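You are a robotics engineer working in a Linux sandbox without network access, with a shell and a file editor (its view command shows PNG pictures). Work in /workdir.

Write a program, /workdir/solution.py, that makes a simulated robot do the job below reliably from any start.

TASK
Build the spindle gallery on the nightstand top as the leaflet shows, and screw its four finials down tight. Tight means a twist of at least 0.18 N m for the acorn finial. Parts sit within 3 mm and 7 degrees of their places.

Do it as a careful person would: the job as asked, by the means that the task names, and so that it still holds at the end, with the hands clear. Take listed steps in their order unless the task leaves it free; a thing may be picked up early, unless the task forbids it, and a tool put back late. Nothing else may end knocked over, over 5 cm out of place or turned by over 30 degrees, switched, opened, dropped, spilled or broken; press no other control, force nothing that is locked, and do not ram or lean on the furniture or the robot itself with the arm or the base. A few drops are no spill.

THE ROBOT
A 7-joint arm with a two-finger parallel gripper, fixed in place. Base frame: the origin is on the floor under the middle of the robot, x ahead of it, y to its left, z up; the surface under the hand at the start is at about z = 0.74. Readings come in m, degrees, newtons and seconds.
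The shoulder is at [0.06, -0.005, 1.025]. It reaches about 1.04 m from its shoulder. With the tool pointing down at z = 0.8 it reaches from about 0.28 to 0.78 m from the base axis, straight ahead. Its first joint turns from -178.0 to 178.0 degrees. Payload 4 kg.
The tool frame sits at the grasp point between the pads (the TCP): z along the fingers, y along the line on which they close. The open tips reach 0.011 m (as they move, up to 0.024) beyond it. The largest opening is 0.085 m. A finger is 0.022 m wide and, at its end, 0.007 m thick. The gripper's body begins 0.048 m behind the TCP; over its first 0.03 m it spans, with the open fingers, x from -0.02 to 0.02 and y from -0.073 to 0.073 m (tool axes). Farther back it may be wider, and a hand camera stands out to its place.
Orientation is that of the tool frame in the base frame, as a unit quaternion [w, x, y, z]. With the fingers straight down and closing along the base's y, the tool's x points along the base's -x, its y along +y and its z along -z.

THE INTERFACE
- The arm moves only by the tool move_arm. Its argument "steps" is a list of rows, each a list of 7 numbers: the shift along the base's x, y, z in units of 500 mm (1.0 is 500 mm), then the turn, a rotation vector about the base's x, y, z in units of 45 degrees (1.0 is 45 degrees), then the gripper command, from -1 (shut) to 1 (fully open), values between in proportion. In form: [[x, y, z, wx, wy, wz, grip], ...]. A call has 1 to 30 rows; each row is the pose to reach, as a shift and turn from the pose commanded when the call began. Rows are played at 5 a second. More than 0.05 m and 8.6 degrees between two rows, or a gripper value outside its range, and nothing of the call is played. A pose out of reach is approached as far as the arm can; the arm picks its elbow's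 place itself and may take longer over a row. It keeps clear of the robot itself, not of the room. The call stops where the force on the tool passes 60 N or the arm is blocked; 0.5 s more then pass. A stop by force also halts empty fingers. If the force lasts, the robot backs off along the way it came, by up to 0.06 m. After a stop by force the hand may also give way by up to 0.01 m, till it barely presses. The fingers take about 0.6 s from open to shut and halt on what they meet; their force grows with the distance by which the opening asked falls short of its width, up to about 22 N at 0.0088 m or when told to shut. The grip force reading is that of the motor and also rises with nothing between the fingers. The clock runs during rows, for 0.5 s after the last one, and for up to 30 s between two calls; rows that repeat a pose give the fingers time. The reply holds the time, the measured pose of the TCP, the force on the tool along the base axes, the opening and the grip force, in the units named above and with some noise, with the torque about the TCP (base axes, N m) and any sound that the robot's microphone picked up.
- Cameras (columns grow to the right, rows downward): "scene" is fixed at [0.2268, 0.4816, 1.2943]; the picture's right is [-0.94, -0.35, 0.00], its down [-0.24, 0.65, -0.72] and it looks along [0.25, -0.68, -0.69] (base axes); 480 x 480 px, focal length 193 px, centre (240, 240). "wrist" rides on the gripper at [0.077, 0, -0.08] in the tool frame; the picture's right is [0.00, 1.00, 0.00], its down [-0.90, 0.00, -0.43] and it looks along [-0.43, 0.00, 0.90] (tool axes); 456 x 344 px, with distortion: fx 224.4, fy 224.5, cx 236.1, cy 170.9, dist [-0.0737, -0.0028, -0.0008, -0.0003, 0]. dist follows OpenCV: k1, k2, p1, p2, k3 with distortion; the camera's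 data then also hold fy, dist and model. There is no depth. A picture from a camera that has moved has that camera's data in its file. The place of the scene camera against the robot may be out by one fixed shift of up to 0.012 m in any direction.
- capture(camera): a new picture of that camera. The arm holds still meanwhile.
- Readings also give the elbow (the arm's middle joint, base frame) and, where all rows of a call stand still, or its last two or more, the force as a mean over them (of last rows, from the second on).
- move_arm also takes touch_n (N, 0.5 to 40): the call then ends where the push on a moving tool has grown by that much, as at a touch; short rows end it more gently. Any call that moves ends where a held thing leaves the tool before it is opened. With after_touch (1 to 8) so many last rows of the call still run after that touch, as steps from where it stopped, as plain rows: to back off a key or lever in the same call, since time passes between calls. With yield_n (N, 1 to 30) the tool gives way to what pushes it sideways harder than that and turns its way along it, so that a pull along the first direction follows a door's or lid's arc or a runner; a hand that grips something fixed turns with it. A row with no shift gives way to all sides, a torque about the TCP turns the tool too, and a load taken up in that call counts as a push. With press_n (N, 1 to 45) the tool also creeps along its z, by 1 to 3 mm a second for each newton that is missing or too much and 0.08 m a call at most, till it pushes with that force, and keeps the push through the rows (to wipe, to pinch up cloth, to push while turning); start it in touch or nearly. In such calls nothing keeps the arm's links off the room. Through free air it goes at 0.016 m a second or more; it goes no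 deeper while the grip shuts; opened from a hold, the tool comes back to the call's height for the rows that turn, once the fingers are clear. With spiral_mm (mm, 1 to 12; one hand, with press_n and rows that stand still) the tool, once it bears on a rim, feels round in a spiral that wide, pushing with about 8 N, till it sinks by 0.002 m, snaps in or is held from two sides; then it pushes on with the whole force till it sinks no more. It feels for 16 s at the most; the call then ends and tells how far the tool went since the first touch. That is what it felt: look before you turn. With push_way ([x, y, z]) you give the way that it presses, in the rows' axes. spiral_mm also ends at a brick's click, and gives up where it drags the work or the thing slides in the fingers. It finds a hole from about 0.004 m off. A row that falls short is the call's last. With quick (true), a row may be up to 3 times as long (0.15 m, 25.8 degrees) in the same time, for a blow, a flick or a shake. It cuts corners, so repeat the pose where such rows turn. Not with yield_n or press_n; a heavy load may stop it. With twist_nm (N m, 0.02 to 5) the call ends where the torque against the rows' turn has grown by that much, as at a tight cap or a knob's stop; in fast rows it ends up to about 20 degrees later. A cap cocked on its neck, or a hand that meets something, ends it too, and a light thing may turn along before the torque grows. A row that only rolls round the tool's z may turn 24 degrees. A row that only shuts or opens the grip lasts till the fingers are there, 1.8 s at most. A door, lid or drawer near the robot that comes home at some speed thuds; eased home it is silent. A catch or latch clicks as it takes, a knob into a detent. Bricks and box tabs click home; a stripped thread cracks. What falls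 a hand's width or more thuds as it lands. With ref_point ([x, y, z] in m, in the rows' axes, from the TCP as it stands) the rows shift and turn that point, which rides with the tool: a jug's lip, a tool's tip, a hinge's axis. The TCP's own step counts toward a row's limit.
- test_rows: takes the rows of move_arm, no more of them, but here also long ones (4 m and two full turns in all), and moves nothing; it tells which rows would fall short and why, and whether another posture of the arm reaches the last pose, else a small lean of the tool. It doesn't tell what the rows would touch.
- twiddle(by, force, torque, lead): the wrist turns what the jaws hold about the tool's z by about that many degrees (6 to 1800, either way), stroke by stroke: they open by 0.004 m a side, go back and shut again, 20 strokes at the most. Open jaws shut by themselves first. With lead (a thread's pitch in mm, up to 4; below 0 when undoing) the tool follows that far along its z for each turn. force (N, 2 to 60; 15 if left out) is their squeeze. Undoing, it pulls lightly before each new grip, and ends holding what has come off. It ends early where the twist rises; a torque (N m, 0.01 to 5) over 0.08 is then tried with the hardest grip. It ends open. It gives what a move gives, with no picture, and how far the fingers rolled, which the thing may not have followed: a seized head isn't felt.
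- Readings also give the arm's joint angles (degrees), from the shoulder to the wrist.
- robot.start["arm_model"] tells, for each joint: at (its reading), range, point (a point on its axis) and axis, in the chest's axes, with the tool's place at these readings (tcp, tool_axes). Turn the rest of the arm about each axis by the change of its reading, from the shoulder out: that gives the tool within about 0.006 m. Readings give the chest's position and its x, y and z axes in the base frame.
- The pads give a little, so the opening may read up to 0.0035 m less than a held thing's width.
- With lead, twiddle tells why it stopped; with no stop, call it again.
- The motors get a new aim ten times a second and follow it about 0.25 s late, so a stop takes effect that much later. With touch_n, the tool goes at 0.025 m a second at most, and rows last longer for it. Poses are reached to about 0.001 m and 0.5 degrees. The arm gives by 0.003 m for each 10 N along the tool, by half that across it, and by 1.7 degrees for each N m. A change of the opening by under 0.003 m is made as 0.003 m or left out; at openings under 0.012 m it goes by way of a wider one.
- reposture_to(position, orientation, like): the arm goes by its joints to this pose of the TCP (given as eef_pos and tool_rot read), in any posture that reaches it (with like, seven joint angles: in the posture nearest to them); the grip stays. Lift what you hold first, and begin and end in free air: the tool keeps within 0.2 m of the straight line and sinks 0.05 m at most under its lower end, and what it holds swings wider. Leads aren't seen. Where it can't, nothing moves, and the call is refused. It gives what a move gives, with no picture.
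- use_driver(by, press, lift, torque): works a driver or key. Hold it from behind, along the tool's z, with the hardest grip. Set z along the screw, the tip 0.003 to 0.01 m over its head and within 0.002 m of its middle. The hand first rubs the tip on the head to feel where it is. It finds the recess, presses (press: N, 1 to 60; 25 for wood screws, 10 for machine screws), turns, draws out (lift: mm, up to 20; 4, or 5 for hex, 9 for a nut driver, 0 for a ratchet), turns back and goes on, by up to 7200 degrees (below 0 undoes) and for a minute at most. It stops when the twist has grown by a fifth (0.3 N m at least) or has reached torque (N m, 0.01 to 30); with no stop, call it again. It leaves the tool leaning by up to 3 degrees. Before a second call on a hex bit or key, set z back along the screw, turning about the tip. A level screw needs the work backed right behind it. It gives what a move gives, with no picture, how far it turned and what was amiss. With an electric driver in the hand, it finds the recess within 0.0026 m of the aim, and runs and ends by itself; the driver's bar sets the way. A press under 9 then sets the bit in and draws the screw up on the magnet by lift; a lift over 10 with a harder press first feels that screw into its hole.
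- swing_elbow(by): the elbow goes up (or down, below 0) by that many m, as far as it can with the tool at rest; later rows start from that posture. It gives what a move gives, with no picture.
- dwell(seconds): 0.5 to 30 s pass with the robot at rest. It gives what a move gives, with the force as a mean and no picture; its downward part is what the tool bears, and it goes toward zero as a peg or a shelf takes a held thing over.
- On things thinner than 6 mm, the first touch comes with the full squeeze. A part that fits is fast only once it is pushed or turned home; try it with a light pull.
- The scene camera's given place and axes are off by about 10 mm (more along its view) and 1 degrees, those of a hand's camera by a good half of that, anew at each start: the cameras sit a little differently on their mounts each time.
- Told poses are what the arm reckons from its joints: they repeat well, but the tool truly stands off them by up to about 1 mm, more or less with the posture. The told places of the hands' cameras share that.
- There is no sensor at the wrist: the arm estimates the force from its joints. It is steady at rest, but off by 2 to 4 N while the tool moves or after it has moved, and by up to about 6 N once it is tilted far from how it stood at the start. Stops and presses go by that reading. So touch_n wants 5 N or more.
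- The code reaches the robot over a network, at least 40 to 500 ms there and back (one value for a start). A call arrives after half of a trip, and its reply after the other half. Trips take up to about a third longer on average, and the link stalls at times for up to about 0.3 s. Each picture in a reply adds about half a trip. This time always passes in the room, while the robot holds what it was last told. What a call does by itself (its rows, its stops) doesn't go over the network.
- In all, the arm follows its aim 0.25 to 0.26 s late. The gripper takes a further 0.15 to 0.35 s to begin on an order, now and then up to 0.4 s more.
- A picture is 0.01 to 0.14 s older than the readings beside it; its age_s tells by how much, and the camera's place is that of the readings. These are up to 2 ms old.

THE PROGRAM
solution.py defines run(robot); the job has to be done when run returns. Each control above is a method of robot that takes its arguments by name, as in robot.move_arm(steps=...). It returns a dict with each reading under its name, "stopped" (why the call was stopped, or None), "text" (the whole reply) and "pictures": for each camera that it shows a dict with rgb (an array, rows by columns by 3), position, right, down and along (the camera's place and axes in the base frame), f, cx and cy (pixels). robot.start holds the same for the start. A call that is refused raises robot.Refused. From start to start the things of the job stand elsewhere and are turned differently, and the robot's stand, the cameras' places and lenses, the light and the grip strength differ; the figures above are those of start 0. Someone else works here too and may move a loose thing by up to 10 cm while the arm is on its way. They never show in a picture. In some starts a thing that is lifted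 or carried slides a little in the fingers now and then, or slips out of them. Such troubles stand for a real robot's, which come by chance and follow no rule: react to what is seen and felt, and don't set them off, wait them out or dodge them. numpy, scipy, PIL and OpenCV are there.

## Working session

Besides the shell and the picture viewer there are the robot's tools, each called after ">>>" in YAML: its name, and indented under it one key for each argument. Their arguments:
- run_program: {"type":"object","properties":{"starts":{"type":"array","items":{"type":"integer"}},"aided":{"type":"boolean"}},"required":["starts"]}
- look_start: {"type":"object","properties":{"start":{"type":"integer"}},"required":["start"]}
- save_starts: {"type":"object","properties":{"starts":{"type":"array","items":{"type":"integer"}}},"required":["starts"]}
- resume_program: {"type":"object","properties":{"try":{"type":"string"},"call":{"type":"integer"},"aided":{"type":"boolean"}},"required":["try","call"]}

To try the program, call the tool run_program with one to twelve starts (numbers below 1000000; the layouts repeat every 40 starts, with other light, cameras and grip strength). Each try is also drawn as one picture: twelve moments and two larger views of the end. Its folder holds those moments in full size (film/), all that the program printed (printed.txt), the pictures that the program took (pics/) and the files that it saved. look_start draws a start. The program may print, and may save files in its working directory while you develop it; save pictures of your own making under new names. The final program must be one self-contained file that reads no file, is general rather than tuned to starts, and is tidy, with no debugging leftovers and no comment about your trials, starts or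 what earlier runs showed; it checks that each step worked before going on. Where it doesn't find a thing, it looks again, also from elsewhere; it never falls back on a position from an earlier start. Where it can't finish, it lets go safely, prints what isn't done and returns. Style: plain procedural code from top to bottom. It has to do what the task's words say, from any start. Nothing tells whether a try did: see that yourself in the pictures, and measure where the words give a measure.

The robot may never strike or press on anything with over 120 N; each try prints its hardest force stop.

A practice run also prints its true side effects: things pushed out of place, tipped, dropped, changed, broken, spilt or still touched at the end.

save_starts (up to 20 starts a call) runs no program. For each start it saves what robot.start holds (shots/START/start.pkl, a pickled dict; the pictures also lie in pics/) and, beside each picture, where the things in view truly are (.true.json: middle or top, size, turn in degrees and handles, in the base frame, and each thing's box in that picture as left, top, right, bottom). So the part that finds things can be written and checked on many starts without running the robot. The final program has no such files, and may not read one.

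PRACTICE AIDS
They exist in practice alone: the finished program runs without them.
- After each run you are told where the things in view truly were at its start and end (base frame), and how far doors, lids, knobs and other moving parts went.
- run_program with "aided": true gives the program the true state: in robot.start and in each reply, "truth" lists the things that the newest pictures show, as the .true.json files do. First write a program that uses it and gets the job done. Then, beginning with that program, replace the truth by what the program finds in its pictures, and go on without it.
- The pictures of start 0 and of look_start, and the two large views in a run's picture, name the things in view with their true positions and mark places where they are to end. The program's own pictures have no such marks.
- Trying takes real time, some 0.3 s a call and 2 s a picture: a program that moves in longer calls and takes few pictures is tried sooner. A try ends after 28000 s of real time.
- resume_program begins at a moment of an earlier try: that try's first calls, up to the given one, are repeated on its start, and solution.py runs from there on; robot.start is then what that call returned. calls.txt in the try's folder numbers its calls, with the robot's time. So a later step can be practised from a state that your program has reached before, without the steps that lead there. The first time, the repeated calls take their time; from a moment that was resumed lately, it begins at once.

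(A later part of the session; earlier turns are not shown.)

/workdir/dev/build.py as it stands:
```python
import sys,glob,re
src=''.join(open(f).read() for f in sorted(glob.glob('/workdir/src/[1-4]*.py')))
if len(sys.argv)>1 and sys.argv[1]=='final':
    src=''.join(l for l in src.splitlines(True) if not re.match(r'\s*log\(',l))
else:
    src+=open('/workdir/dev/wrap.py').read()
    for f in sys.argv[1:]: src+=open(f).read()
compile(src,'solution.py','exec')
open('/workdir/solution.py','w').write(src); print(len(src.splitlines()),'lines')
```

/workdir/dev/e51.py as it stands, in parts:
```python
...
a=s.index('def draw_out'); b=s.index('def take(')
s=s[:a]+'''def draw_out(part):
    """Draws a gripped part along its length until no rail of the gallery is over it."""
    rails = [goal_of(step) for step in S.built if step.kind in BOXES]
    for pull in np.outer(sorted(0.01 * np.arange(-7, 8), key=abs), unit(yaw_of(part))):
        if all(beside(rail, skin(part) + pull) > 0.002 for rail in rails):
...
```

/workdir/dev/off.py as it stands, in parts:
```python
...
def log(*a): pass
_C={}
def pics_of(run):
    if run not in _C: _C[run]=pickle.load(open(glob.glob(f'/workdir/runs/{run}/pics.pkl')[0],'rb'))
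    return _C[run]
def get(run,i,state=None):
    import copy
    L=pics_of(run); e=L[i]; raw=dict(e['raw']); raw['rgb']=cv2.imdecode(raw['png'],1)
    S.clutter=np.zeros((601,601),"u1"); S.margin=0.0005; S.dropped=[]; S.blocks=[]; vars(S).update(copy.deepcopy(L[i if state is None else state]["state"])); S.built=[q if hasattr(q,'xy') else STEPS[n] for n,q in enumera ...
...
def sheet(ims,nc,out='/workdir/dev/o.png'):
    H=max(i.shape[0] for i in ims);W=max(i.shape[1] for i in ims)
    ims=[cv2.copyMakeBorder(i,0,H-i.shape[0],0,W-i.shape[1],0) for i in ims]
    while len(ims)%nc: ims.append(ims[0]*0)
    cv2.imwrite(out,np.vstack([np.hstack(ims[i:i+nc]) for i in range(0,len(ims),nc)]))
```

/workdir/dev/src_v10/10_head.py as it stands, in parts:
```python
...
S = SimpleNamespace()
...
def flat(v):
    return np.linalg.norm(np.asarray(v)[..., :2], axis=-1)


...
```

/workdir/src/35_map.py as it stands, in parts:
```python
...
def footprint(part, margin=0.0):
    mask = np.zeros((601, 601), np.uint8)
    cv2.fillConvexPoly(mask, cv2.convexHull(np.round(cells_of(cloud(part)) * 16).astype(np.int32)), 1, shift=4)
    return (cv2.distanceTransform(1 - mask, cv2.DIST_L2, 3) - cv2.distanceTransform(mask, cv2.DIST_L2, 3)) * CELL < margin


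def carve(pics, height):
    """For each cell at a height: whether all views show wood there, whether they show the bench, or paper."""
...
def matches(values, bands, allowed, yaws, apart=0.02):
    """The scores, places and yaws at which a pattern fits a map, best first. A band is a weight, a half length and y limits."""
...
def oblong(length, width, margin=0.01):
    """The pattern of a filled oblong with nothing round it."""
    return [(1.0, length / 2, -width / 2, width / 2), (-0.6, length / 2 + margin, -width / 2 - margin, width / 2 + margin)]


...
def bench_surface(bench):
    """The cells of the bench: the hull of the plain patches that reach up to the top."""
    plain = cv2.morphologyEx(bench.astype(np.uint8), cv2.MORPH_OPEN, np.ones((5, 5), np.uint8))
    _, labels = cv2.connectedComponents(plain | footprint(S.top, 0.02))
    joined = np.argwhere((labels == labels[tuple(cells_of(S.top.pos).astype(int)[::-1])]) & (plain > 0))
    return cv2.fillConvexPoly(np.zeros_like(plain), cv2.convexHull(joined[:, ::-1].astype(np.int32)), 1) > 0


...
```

```bash
cd /workdir; cat > /tmp/a.py <<'E'
exec(open('/workdir/dev/off.py').read())
import re,copy
from multiprocessing import Pool
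def score(run,i):
    pics=[get(run,j,i) for j in range(i-10+1,i+1)]
    old=pics_of(run)[i+1]['state']['rack']
    wood,(_,bench,paper)=carve(pics,0.008)[0],carve(pics,0.0)
    S.surface=bench_surface(bench)
    w=wood&S.surface&~footprint(S.top,0.004)
    m=matches(w,oblong(0.136,0.136),S.surface,range(0,90,3),0.1); a=next(m); b=next(m)
    fp=footprint(old)
    return (run,i,round(float(a[0]),2),round(float(b[0]),2),old and round(float(flat(a[1]-old.pos[:2])*1000)),round(float(wood[fp].mean()),2),round(float(S.surface[fp].mean()),2)), np.dstack([w*255,S.surface*90,fp*120]).astype('u1')
def one(f):
    run=f.split('/')[1]
    idx=[int(m.group(1)) for m in re.finditer(r'p(\d+)\] leaflet',open(f).read())]
    r=[score(run,idx[0])[0]] if idx and pics_of(run)[idx[0]]['state']['rack'] is None and pics_of(run)[idx[0]+1]['state']['rack'] is not None else []
    _C.clear(); return r
ims=[]
for run,i in (('064_start76',71),('067_start90',67),('070_start153',78)):
    s,im=score(run,i); print(s); ims.append(im)
sheet(ims,3)
fs=sorted(glob.glob('runs/0[4-7]*/log.txt'))
R=[r for o in Pool(2).map(one,fs) for r in o]
print(len(R)); R.sort(key=lambda r:r[2])
for r in R[:10]: print(r)
print(max(r[3] for r in R))
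E
time python3 /tmp/a.py
```

```text
('064_start76', 71, 0.43, 0.23, 5, 0.42, 1.0)
('067_start90', 67, 0.22, 0.2, 637, 0.13, 1.0)
('070_start153', 78, 0.23, 0.2, 2, 0.22, 1.0)
107
('047_start42', 17, 0.76, 0.19, 4, 0.73, 1.0)
('067_start90', 17, 0.84, 0.22, 1, 0.83, 1.0)
('048_start102', 18, 0.86, 0.31, 3, 0.83, 1.0)
('049_start62', 18, 0.88, 0.3, 1, 0.86, 1.0)
('047_start52', 18, 0.89, 0.26, 3, 0.86, 1.0)
('048_start108', 17, 0.89, 0.32, 2, 0.88, 1.0)
('070_start148', 17, 0.89, 0.37, 1, 0.87, 1.0)
('064_start71', 17, 0.9, 0.42, 2, 0.92, 1.0)
('065_start140', 17, 0.9, 0.49, 0, 0.91, 1.0)
('067_start86', 17, 0.9, 0.32, 1, 0.99, 1.0)
0.58
real	1m2.648s
user	1m51.103s
sys	0m3.058s
```

View /workdir/dev/o.png

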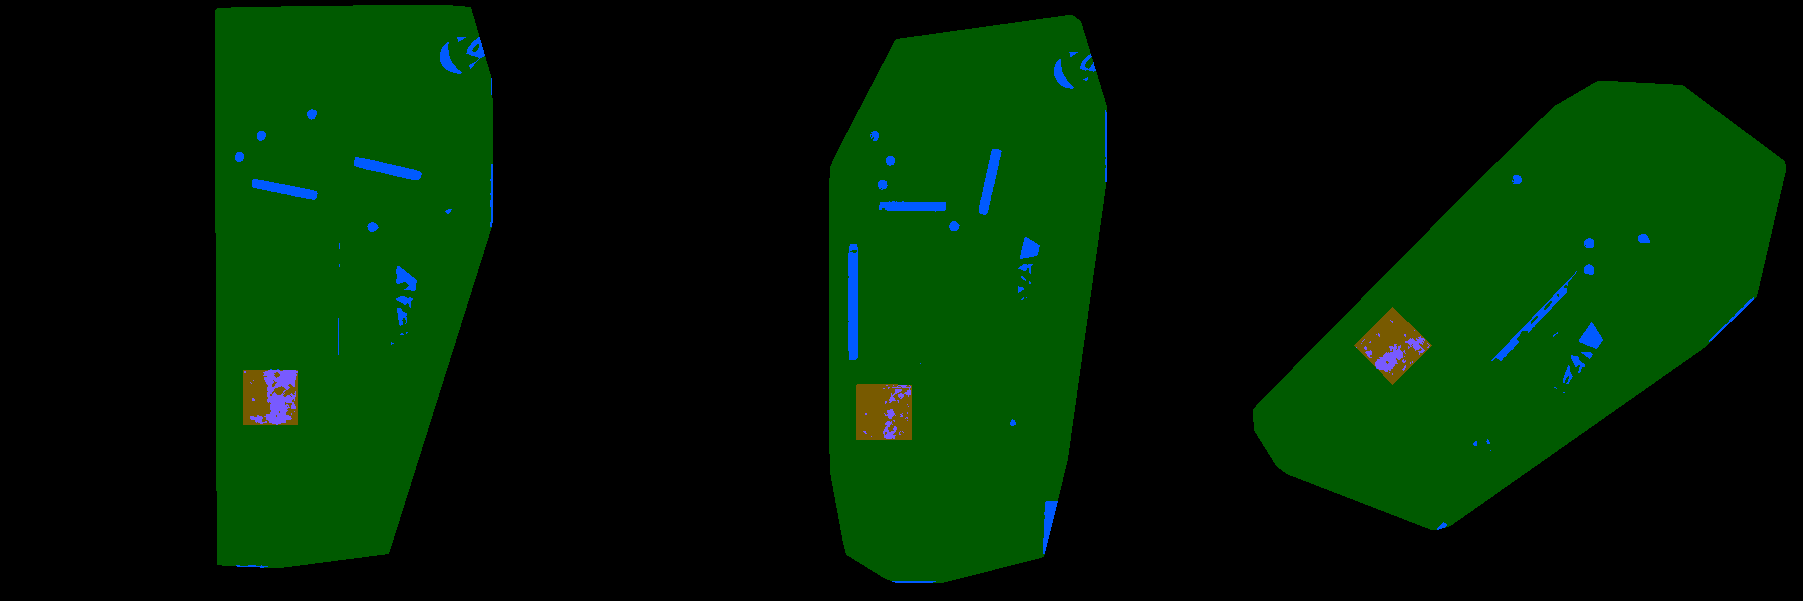

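```bash
cd /workdir && python3 dev/build.py final && python3 dev/lint.py 130; wc solution.py; sed -n 1,420p solution.py
```

```text
1767 lines
unused top ['run']
dups []
S only stored set()
 1767 11396 85075 solution.py
"""Builds the spindle gallery on the nightstand top and screws its four finials tight.

Lengths are in metres and angles in degrees, in the robot's base frame.
"""
import math
from contextlib import suppress
from functools import partial
from itertools import chain, combinations, islice, product
from types import SimpleNamespace

import cv2
import numpy as np
from scipy.optimize import least_squares
from scipy.spatial.transform import Rotation

FULL_OPEN = 0.085
CAMERA_PLACE = np.array([0.077, 0.0, -0.08])
CAMERA_TILT = 25.5
CAMERA_AXES = Rotation.from_euler("ZX", [90.0, -CAMERA_TILT], degrees=True).as_matrix()
WRIST_BOXES = [((0.035, -0.018, -0.125), (0.1, 0.018, -0.072)), ((0.035, -0.05, -0.18), (0.088, 0.05, -0.13)),
               ((-0.06, -0.02, -0.125), (-0.035, 0.02, -0.07)), ((-0.048, -0.048, -0.36), (0.048, 0.048, -0.12))]
UP = np.array([0.0, 0.0, 1.0])

# Boxes as length, width and height; turned parts as (height, radius) along their outline.
BOXES = {"top": (0.310, 0.184, 0.018), "rack": (0.136, 0.136, 0.018), "leaflet": (0.42, 0.193, 0.265),
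         "long rail": (0.292, 0.022, 0.016), "short rail": (0.166, 0.022, 0.016)}
PROFILES = {"post": [(z, 0.0108) for z in np.linspace(0.0, 0.05, 4)],
            "spindle": [(0.0, 0.003), *[(z, 0.0065) for z in np.linspace(0.0065, 0.0565, 4)], (0.063, 0.003)],
            "finial": [(0.0, 0.0102), (0.008, 0.0122), (0.012, 0.013), (0.016, 0.0128), (0.020, 0.0117),
                       (0.024, 0.0095), (0.027, 0.007), (0.0295, 0.0038), (0.031, 0.0005)]}
MIDDLES = {"post": 0.025, "spindle": 0.0315, "long rail": 0.008, "short rail": 0.008, "finial": 0.012}
COUNTS = {"post": 4, "spindle": 9, "long rail": 1, "short rail": 2, "finial": 4}

# Places on the nightstand top, in its own frame, and heights over the bench.
RODS = [(-0.135, 0.072), (0.135, 0.072), (-0.135, -0.072), (0.135, -0.072)]
HOLES = [(x, 0.072) for x in (-0.09, -0.045, 0.0, 0.045, 0.09)] + [(x, y) for x in (-0.135, 0.135) for y in (0.024, -0.024)]
RACK_HOLES = [(x, y) for x in (-0.045, 0.0, 0.045) for y in (-0.045, 0.0, 0.045)]
TOP_FACE, POST_TOP, RAIL_TOP, ROD_TIP = 0.018, 0.068, 0.084, 0.094
TENON = 0.0065

# The leaflet's steps in their order: part, place, yaw and height. A short rail's x points to its notched end.
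STEPS = [SimpleNamespace(kind=kind, xy=xy, yaw=yaw, height=height) for kind, places, yaw, height in (
    ("post", RODS, 0.0, TOP_FACE),
    ("spindle", HOLES, 0.0, TOP_FACE - TENON),
    ("long rail", [(0.0, 0.072)], 0.0, POST_TOP),
    ("short rail", [(-0.135, 0.0), (0.135, 0.0)], 90.0, POST_TOP),
    ("finial", RODS, 0.0, RAIL_TOP)) for xy in places]

# For each part: its width, how high it is gripped, and how far above its seat it meets the rod's tip or the hole's rim.
WIDTHS = {"post": 0.0216, "spindle": 0.013, "long rail": 0.022, "short rail": 0.022, "finial": 0.026}
GRIP_HEIGHTS = {"post": 0.035, "spindle": 0.0435, "long rail": 0.0165, "short rail": 0.0165, "finial": 0.017}
ENTRIES = {"post": ROD_TIP - TOP_FACE, "spindle": TENON, "long rail": ROD_TIP - POST_TOP, "short rail": ROD_TIP - POST_TOP,
           "finial": ROD_TIP - RAIL_TOP}

# Where a part's hole for the rod opens, along it and above its underside; and how far aslant the hand may hold the part.
ROD_HOLES = {"post": (0.0, 0.05), "long rail": (0.135, 0.008), "short rail": (0.072, 0.016)}
STEEPEST = {"post": 45, "spindle": 45, "long rail": 15, "short rail": 15, "finial": 0}

S = SimpleNamespace()


class Trouble(Exception):
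    """A step did not work out."""


# ---------------------------------------------------------------- geometry

def wrap(angle):
    return (angle + 180.0) % 360.0 - 180.0


def heading(v):
    return math.degrees(math.atan2(v[1], v[0]))


def unit(angle):
    return np.array([math.cos(math.radians(angle)), math.sin(math.radians(angle)), 0.0])


def spun(angle):
    return np.c_[unit(angle), unit(angle + 90.0), UP]


def flat(v):
    return np.linalg.norm(np.asarray(v)[..., :2], axis=-1)


def thing(kind, xy, yaw=0.0, height=0.0):
    """A thing whose underside's middle stands at xy, so high over the bench."""
    return SimpleNamespace(kind=kind, pos=np.array([xy[0], xy[1], S.bench + height]), rot=spun(yaw), hole=None, stray=False)


def lying(kind, xy, yaw=0.0, height=0.0):
    """A turned part on its side, with its middle over xy and its upper end toward yaw."""
    part = thing(kind, xy[:2] - MIDDLES[kind] * unit(yaw)[:2], yaw, height + WIDTHS[kind] / 2)
    part.rot, part.stray = np.c_[-UP, unit(yaw + 90.0), unit(yaw)], True
    return part


def tipped(kind, xy, yaw=0.0, height=0.0, angle=90.0):
    """A rail that is turned about its length by an angle, with its middle over xy."""
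    part = thing(kind, xy, yaw, height)
    part.rot, part.stray = Rotation.from_euler("ZX", [yaw, angle], degrees=True).as_matrix(), True
    part.pos += (part.pos[2] - cloud(part)[:, 2].min()) * UP - MIDDLES[kind] * part.rot[:, 2] * [1, 1, 0]
    return part


def leaning(rail, rise):
    """A rail as it would rest with one end on the ground, and the end toward its x so much higher than the other."""
    angle = math.asin(rail.rot[2, 0]) - math.asin(rise / BOXES[rail.kind][0])
    rot = Rotation.from_rotvec(angle * unit(yaw_of(rail) + 90.0)).as_matrix()
    part = carried(rail, middle(rail) - rot @ middle(rail), rot)
    foot = min(cloud(part), key=lambda point: point[2])
    part.pos, part.stray = part.pos + (S.bench + ground(foot) - foot[2]) * UP, True
    return part


def upright(part):
    return part.rot[2, 2] > 0.75


def lies(part):
    return part.kind in PROFILES and not upright(part)


def middle(part):
    return part.pos + MIDDLES.get(part.kind, 0.0) * part.rot[:, 2]


def yaw_of(part):
    return heading(part.rot[:, 2 if lies(part) else 0])


def move(part, shift, turn):
    """Shifts a thing along the bench, and turns it about the plumb line through its middle."""
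    part.pos = middle(part) + spun(turn) @ (part.pos - middle(part)) + [shift[0], shift[1], 0.0]
    part.rot = spun(turn) @ part.rot


def at(part, xy, z=0.0):
    """Base-frame places of points given in a thing's own frame."""
    xy = np.asarray(xy, float)
    return part.pos + xy @ part.rot[:, :2].T + z * part.rot[:, 2]


def goal_of(step):
    return thing(step.kind, at(S.top, step.xy), yaw_of(S.top) + step.yaw, step.height)


def carried(part, pos, rot):
    """A thing given in a frame, as it stands when that frame has this place and these axes."""
    return SimpleNamespace(kind=part.kind, pos=pos + rot @ part.pos, rot=rot @ part.rot, hole=None, stray=False)


def relative(part, pos, rot):
    """The inverse of carried."""
    return carried(part, -rot.T @ pos, rot.T)


def cloud(part):
    """Points that span a thing's convex hull. The long rail is half as high at its lapped ends."""
    if part.kind in BOXES:
        length, width, height = BOXES[part.kind]
        levels = [(length, 0.0), (length, height)]
        if part.kind == "long rail":
            levels = [(length, 0.0), (length, height / 2), (length - 2 * width, height)]
        local = np.array([(x * size, y * width, z) for x in (-0.5, 0.5) for y in (-0.5, 0.5) for size, z in levels])
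    else:
        local = np.array([r * unit(a) + z * UP for z, r in PROFILES[part.kind] for a in range(0, 360, 10)])
    return part.pos + local @ part.rot.T


def girth(held):
    """The width of a held thing between the fingers."""
    return np.ptp(cloud(held)[:, 1])


def skin(part):
    """Points all over what a hand from above can meet of a thing. The leaflet stands like a roof."""
    if part.kind not in BOXES:
        return cloud(part)
    length, width, height = BOXES[part.kind]
    x, y = np.meshgrid(*[np.linspace(-size / 2, size / 2, int(size / 0.005) + 2) for size in (length, width)])
    z = height * (1 - 2 * np.abs(y) / width) if part.kind == "leaflet" else np.full_like(x, height)
    local = np.c_[x.ravel(), y.ravel(), z.ravel()]
    if part.kind == "top":
        local = np.vstack([local, [(*rod, z) for rod in RODS for z in np.linspace(TOP_FACE, ROD_TIP, 12)]])
    return part.pos + local @ part.rot.T


def gap(points, boxes):
    """The least distance from the points to any of the boxes; below zero inside one."""
    beyond = np.maximum(boxes[:, None, 0] - points, points - boxes[:, None, 1])
    return (np.linalg.norm(np.maximum(beyond, 0), axis=2) + np.minimum(beyond.max(axis=2), 0)).min(initial=1.0)


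def room(p, rot, width, points, held=None):
    """How far the hand at a pose, with what it holds, stays from these points."""
    boxes = [*hand_boxes(width), *WRIST_BOXES] + ([(cloud(held).min(axis=0), cloud(held).max(axis=0))] if held else [])
    return gap((points[flat(points - p) < 0.24] - p) @ rot, np.array(boxes))


def lowest(p, rot):
    """How low the wrist and its camera hang at a pose."""
    return p[2] + (np.array(WRIST_BOXES) * rot[2]).min(axis=1).sum(axis=1).min()


def hand_boxes(width):
    """The gripper at an opening, as (lower corner, upper corner) boxes in the tool frame."""
    tip, half = finger_reach(width), width / 2
    finger = [((-0.011, half, tip - 0.02), (0.011, half + 0.008, tip)),
              ((-0.012, half, tip - 0.04), (0.012, half + 0.016, tip - 0.02)),
              ((-0.014, half, tip - 0.05), (0.014, half + 0.034, tip - 0.04)),
              ((-0.02, min(half, 0.013), -0.075), (0.02, half + 0.034, tip - 0.048))]
    mirrored = [((a[0], -b[1], a[2]), (b[0], -a[1], b[2])) for a, b in finger]
    body = [((-x, -y, -0.14), (x, y, z)) for x, y, z in ((0.02, 0.03, -0.048), (0.02, 0.07, -0.06), (0.038, 0.04, -0.078))]
    return np.array(finger + mirrored + body)


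def finger_reach(width):
    """How far the fingertips stand out beyond the grasp point."""
    return math.sqrt(0.0572 ** 2 - (width / 2 - 0.0015) ** 2) - 0.0322 + 0.0035 * width / FULL_OPEN


# ---------------------------------------------------------------- the arm

def orientation(yaw, pitch=0.0, roll=0.0):
    """Fingers down with the camera on the side of yaw; pitch swings the fingertips to that side."""
    return Rotation.from_euler("ZYX", [yaw, -pitch, 180.0 + roll], degrees=True).as_matrix()


def note(reply):
    w, x, y, z = reply["tool_rot"]
    S.reply, S.rot, S.pos = reply, Rotation.from_quat([x, y, z, w]).as_matrix(), np.array(reply["eef_pos"]) + S.bias


def wake(robot):
    S.robot, S.bias, S.mount, S.bench = robot, np.zeros(3), np.zeros(6), 0.74
    S.top = S.rack = S.leaflet = S.held = S.taken = None
    S.loose, S.built, S.tight, S.offsets, S.misses, S.blocks, S.dropped = [], [], [], [], [], [], []
    S.clutter, S.margin, S.shaken = np.zeros((601, 601), np.uint8), 0.0005, False
    note(robot.start)
    S.aim, S.aim_rot, S.width = S.pos, S.rot, FULL_OPEN
    model = robot.start["arm_model"]
    joints = np.array(model["point"])
    S.shoulder = np.array(robot.start["chest position"]) + [joints[0, 0], joints[0, 1], joints[1, 2]]
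    S.upper, S.fore = np.linalg.norm(joints[3] - joints[1]), np.linalg.norm(joints[5] - joints[3])
    S.hand = np.linalg.norm(np.array(model["tcp"]) - joints[5])
    S.reach = S.upper + S.fore - 0.008


def azimuth(p):
    return heading(np.asarray(p)[:2] - S.shoulder[:2])


def radius(p):
    return flat(np.asarray(p)[..., :2] - S.shoulder[:2])


def reachable(p, rot):
    wrist = p - S.hand * rot[:, 2] - S.shoulder
    span = np.linalg.norm(wrist)
    if not 0.262 < span < S.reach or rot[2, 2] > -0.3 or abs(polar(p, rot)[3]) > 160:
        return False
    out = unit(heading(wrist))
    rise = math.asin(wrist[2] / span) + math.acos((S.upper ** 2 + span ** 2 - S.fore ** 2) / (2 * S.upper * span))
    forearm = (wrist - S.upper * (out * math.cos(rise) + UP * math.sin(rise))) / S.fore
    return np.cross(forearm, rot[:, 2]) @ np.cross(UP, out) > 0.17 and forearm @ rot[:, 2] > -0.28


def rod_reach():
    """How far out a rod may stand for the upright hand to bring a finial over it."""
    return math.sqrt(S.reach ** 2 - (S.bench + ROD_TIP + 0.045 + S.hand - S.shoulder[2]) ** 2)


def note_fall(kind):
    """A part that has fallen may lie any way up, and may have knocked spindles over."""
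    S.dropped, S.shaken = S.dropped + [kind], S.shaken or kind != "post"


def play(poses, **options):
    """Runs through the poses. Returns whether the last one was reached."""
    grip = float(np.clip(2 * S.width / FULL_OPEN - 1, -1, 1))
    while poses:
        count = 1
        while count < min(30, len(poses)) and angle_between(S.aim_rot, poses[count][1]) < 130:
            count += 1
        batch, poses = poses[:count], poses[count:]
        rows = [[*((p - S.aim) / 0.5), *(Rotation.from_matrix(rot @ S.aim_rot.T).as_rotvec(degrees=True) / 45), grip]
                for p, rot in batch]
        note(S.robot.move_arm(steps=np.array(rows).tolist(), **options))
        S.aim, S.aim_rot = batch[-1]
        lost = S.held and ("left the tool" in (S.reply["stopped"] or "") or S.reply["opening"] < girth(S.held) / 2)
        short = np.linalg.norm(S.pos - S.aim) > 0.004 or poses and angle_between(S.rot, S.aim_rot) > 3
        if lost or short or S.reply["stopped"]:
            S.aim, S.aim_rot = S.pos, S.rot
            if lost:
                kind, S.held = S.held.kind, None
                note_fall(kind)
                raise Trouble(f"a {kind} slipped out of the fingers")
            return False
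        S.aim = S.aim + 0.3 * (S.pos - S.aim)
        S.aim_rot = between(S.aim_rot, S.rot, 0.3)
    return True


def angle_between(first, last):
    return math.degrees(Rotation.from_matrix(last @ first.T).magnitude())


def between(first, last, share):
    return Rotation.from_rotvec(share * Rotation.from_matrix(last @ first.T).as_rotvec()).as_matrix() @ first


def glide(p, rot=None, step=0.015, **options):
    """Moves in a straight line. Returns whether it got there."""
    rot = S.aim_rot if rot is None else rot
    count = max(math.ceil(np.linalg.norm(p - S.aim) / step), math.ceil(angle_between(S.aim_rot, rot) / 5), 1)
    shares = np.arange(1, count + 1) / count
    return play([(S.aim + share * (p - S.aim), between(S.aim_rot, rot, share)) for share in shares], **options)


def settle(p, rot):
    """Goes to a pose close by as exactly as the arm can."""
    glide(p, rot)
    for _ in range(3):
        if flat(S.pos - p) < 0.00045:
            break
        glide(S.aim + (p - S.pos) * [1, 1, 0], rot)


def set_opening(width):
    S.width = width
    play([(S.aim, S.aim_rot)] * 2)


def polar(p, rot, spin=0.0):
    """A pose as radius, azimuth and height, with yaw from the radial line, pitch and roll."""
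    yaw, pitch, roll = Rotation.from_matrix(rot).as_euler("ZYX", degrees=True)
    return np.array([radius(p), azimuth(p), p[2], spin + wrap(yaw - azimuth(p) - spin), -pitch, wrap(roll - 180.0)])


def pose_of(key):
    """The inverse of polar; a pose beyond the arm's reach is drawn in."""
    p, rot = S.shoulder * [1, 1, 0] + key[0] * unit(key[1]) + key[2] * UP, orientation(key[1] + key[3], key[4], key[5])
    wrist = p - S.hand * rot[:, 2] - S.shoulder
    excess = flat(wrist) - math.sqrt((S.reach - 0.0002) ** 2 - wrist[2] ** 2)
    return p - max(excess, 0.0) * unit(heading(wrist)), rot


def route(p, rot, height, limit):
    """Poses up to a height, round the shoulder within a radius, and down to the goal. A steeply leaning hand goes upright."""
    first, last = polar(S.aim, S.aim_rot, np.clip(S.reply["joint angles"][6], -90, 90)), polar(p, rot)
    keys = np.array([first, first, first, last, last, last])
    keys[1:5, 2] = np.maximum(keys[1:5, 2], height)
    keys[2:4, 0] = np.minimum(keys[2:4, 0], limit)
    if np.abs(keys[:, 4:]).max() > 47:
        keys[2:4, 4:] = 0.0
    for key in keys[1:5]:
        while np.abs(key[4:]).max() > 3 and not reachable(*pose_of(key)):
            key[4:] *= 0.9
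    poses = []
    for a, b in zip(keys, keys[1:]):
        d = b - a
        shift = math.hypot(d[0], d[2], max(a[0], b[0]) * math.radians(d[1]))
        count = math.ceil(max(shift / 0.035, math.hypot(abs(d[1] + d[3]) + abs(d[5]), d[4]) / 7.0))
        poses += [pose_of(a + d * (i + 1) / count) for i in range(count)]
    return poses or [(p, rot)]


def unwind():
    """Rises high over the bench, and there sets the arm's joints straight."""
    side, level = azimuth(S.pos), S.bench + 0.38
    for turn in (0, -20, 20, 0, -40, 40, 0, -20, 20):
        play(route(*pose_of([0.48, side, level, np.clip(S.reply["joint angles"][6], -120, 120), 0, 0]), level, 0.48))
        if S.pos[2] > level - 0.08:
            p, rot = pose_of([0.5, side + turn, level, 0, 0, 0])
            x, y, z, w = Rotation.from_matrix(rot).as_quat()
            straight = [side + turn, 25, 0, 55, 0, 100, 0]
            with suppress(S.robot.Refused):
                note(S.robot.reposture_to(position=p.tolist(), orientation=[w, x, y, z], like=straight))
                S.aim, S.aim_rot = S.pos, S.rot
                return


def travel(p, rot, height=None):
    """Goes to a pose by a route that clears the work and the leaflet."""
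    points = skin(S.leaflet)[::3] if S.leaflet else np.zeros((0, 3))
    height = height or S.bench + 0.185
    for attempt in range(3):
        if attempt or abs(S.reply["joint angles"][0] - azimuth(S.pos)) > 95 or S.reply["joint angles"][5] < 0:
            unwind()
        ends = min(room(*pose, S.reply["opening"], points, S.held) for pose in ((p, rot), (S.aim, S.aim_rot)))
        for level, limit in [(height, limit) for limit in (1.0, 0.6, 0.52, 0.44, 0.36)] + [(S.bench + 0.36, 0.5)]:
            poses = route(p, rot, level, limit)
            if all(room(*pose, S.reply["opening"], points, S.held) > min(ends - 0.002, 0.02) for pose in poses):
                break
        if play(poses + poses[-1:] * 2) or not S.reply["stopped"] and np.linalg.norm(S.pos - p) < 0.012 and glide(p, rot):
            return
        if S.reply["stopped"] and "robot's body" not in S.reply["stopped"]:
            break
    raise Trouble("the arm was stopped on its way")


def view_pose(target, distance, yaw, pitch, above=0.0):
    """The pose from which a target shows so many degrees above the middle of the picture."""
    rot, lean = orientation(yaw, pitch), math.radians(CAMERA_TILT - above)
    return target - rot @ (distance * np.array([-math.sin(lean), 0.0, math.cos(lean)]) + CAMERA_PLACE), rot


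# ---------------------------------------------------------------- pictures

def look():
    """Takes a wrist picture, and ties the tool's readings to the camera's."""
    pic = picture(S.robot.capture(camera="wrist")["pictures"]["wrist"], S.reply["opening"])
    S.offsets.append(pic.tool_pos - S.reply["eef_pos"])
    bias = np.median(S.offsets[-7:], axis=0)
    S.bias, S.aim, S.pos, S.rot = bias, S.aim + bias - S.bias, pic.tool_pos, pic.tool_rot
    return pic
```

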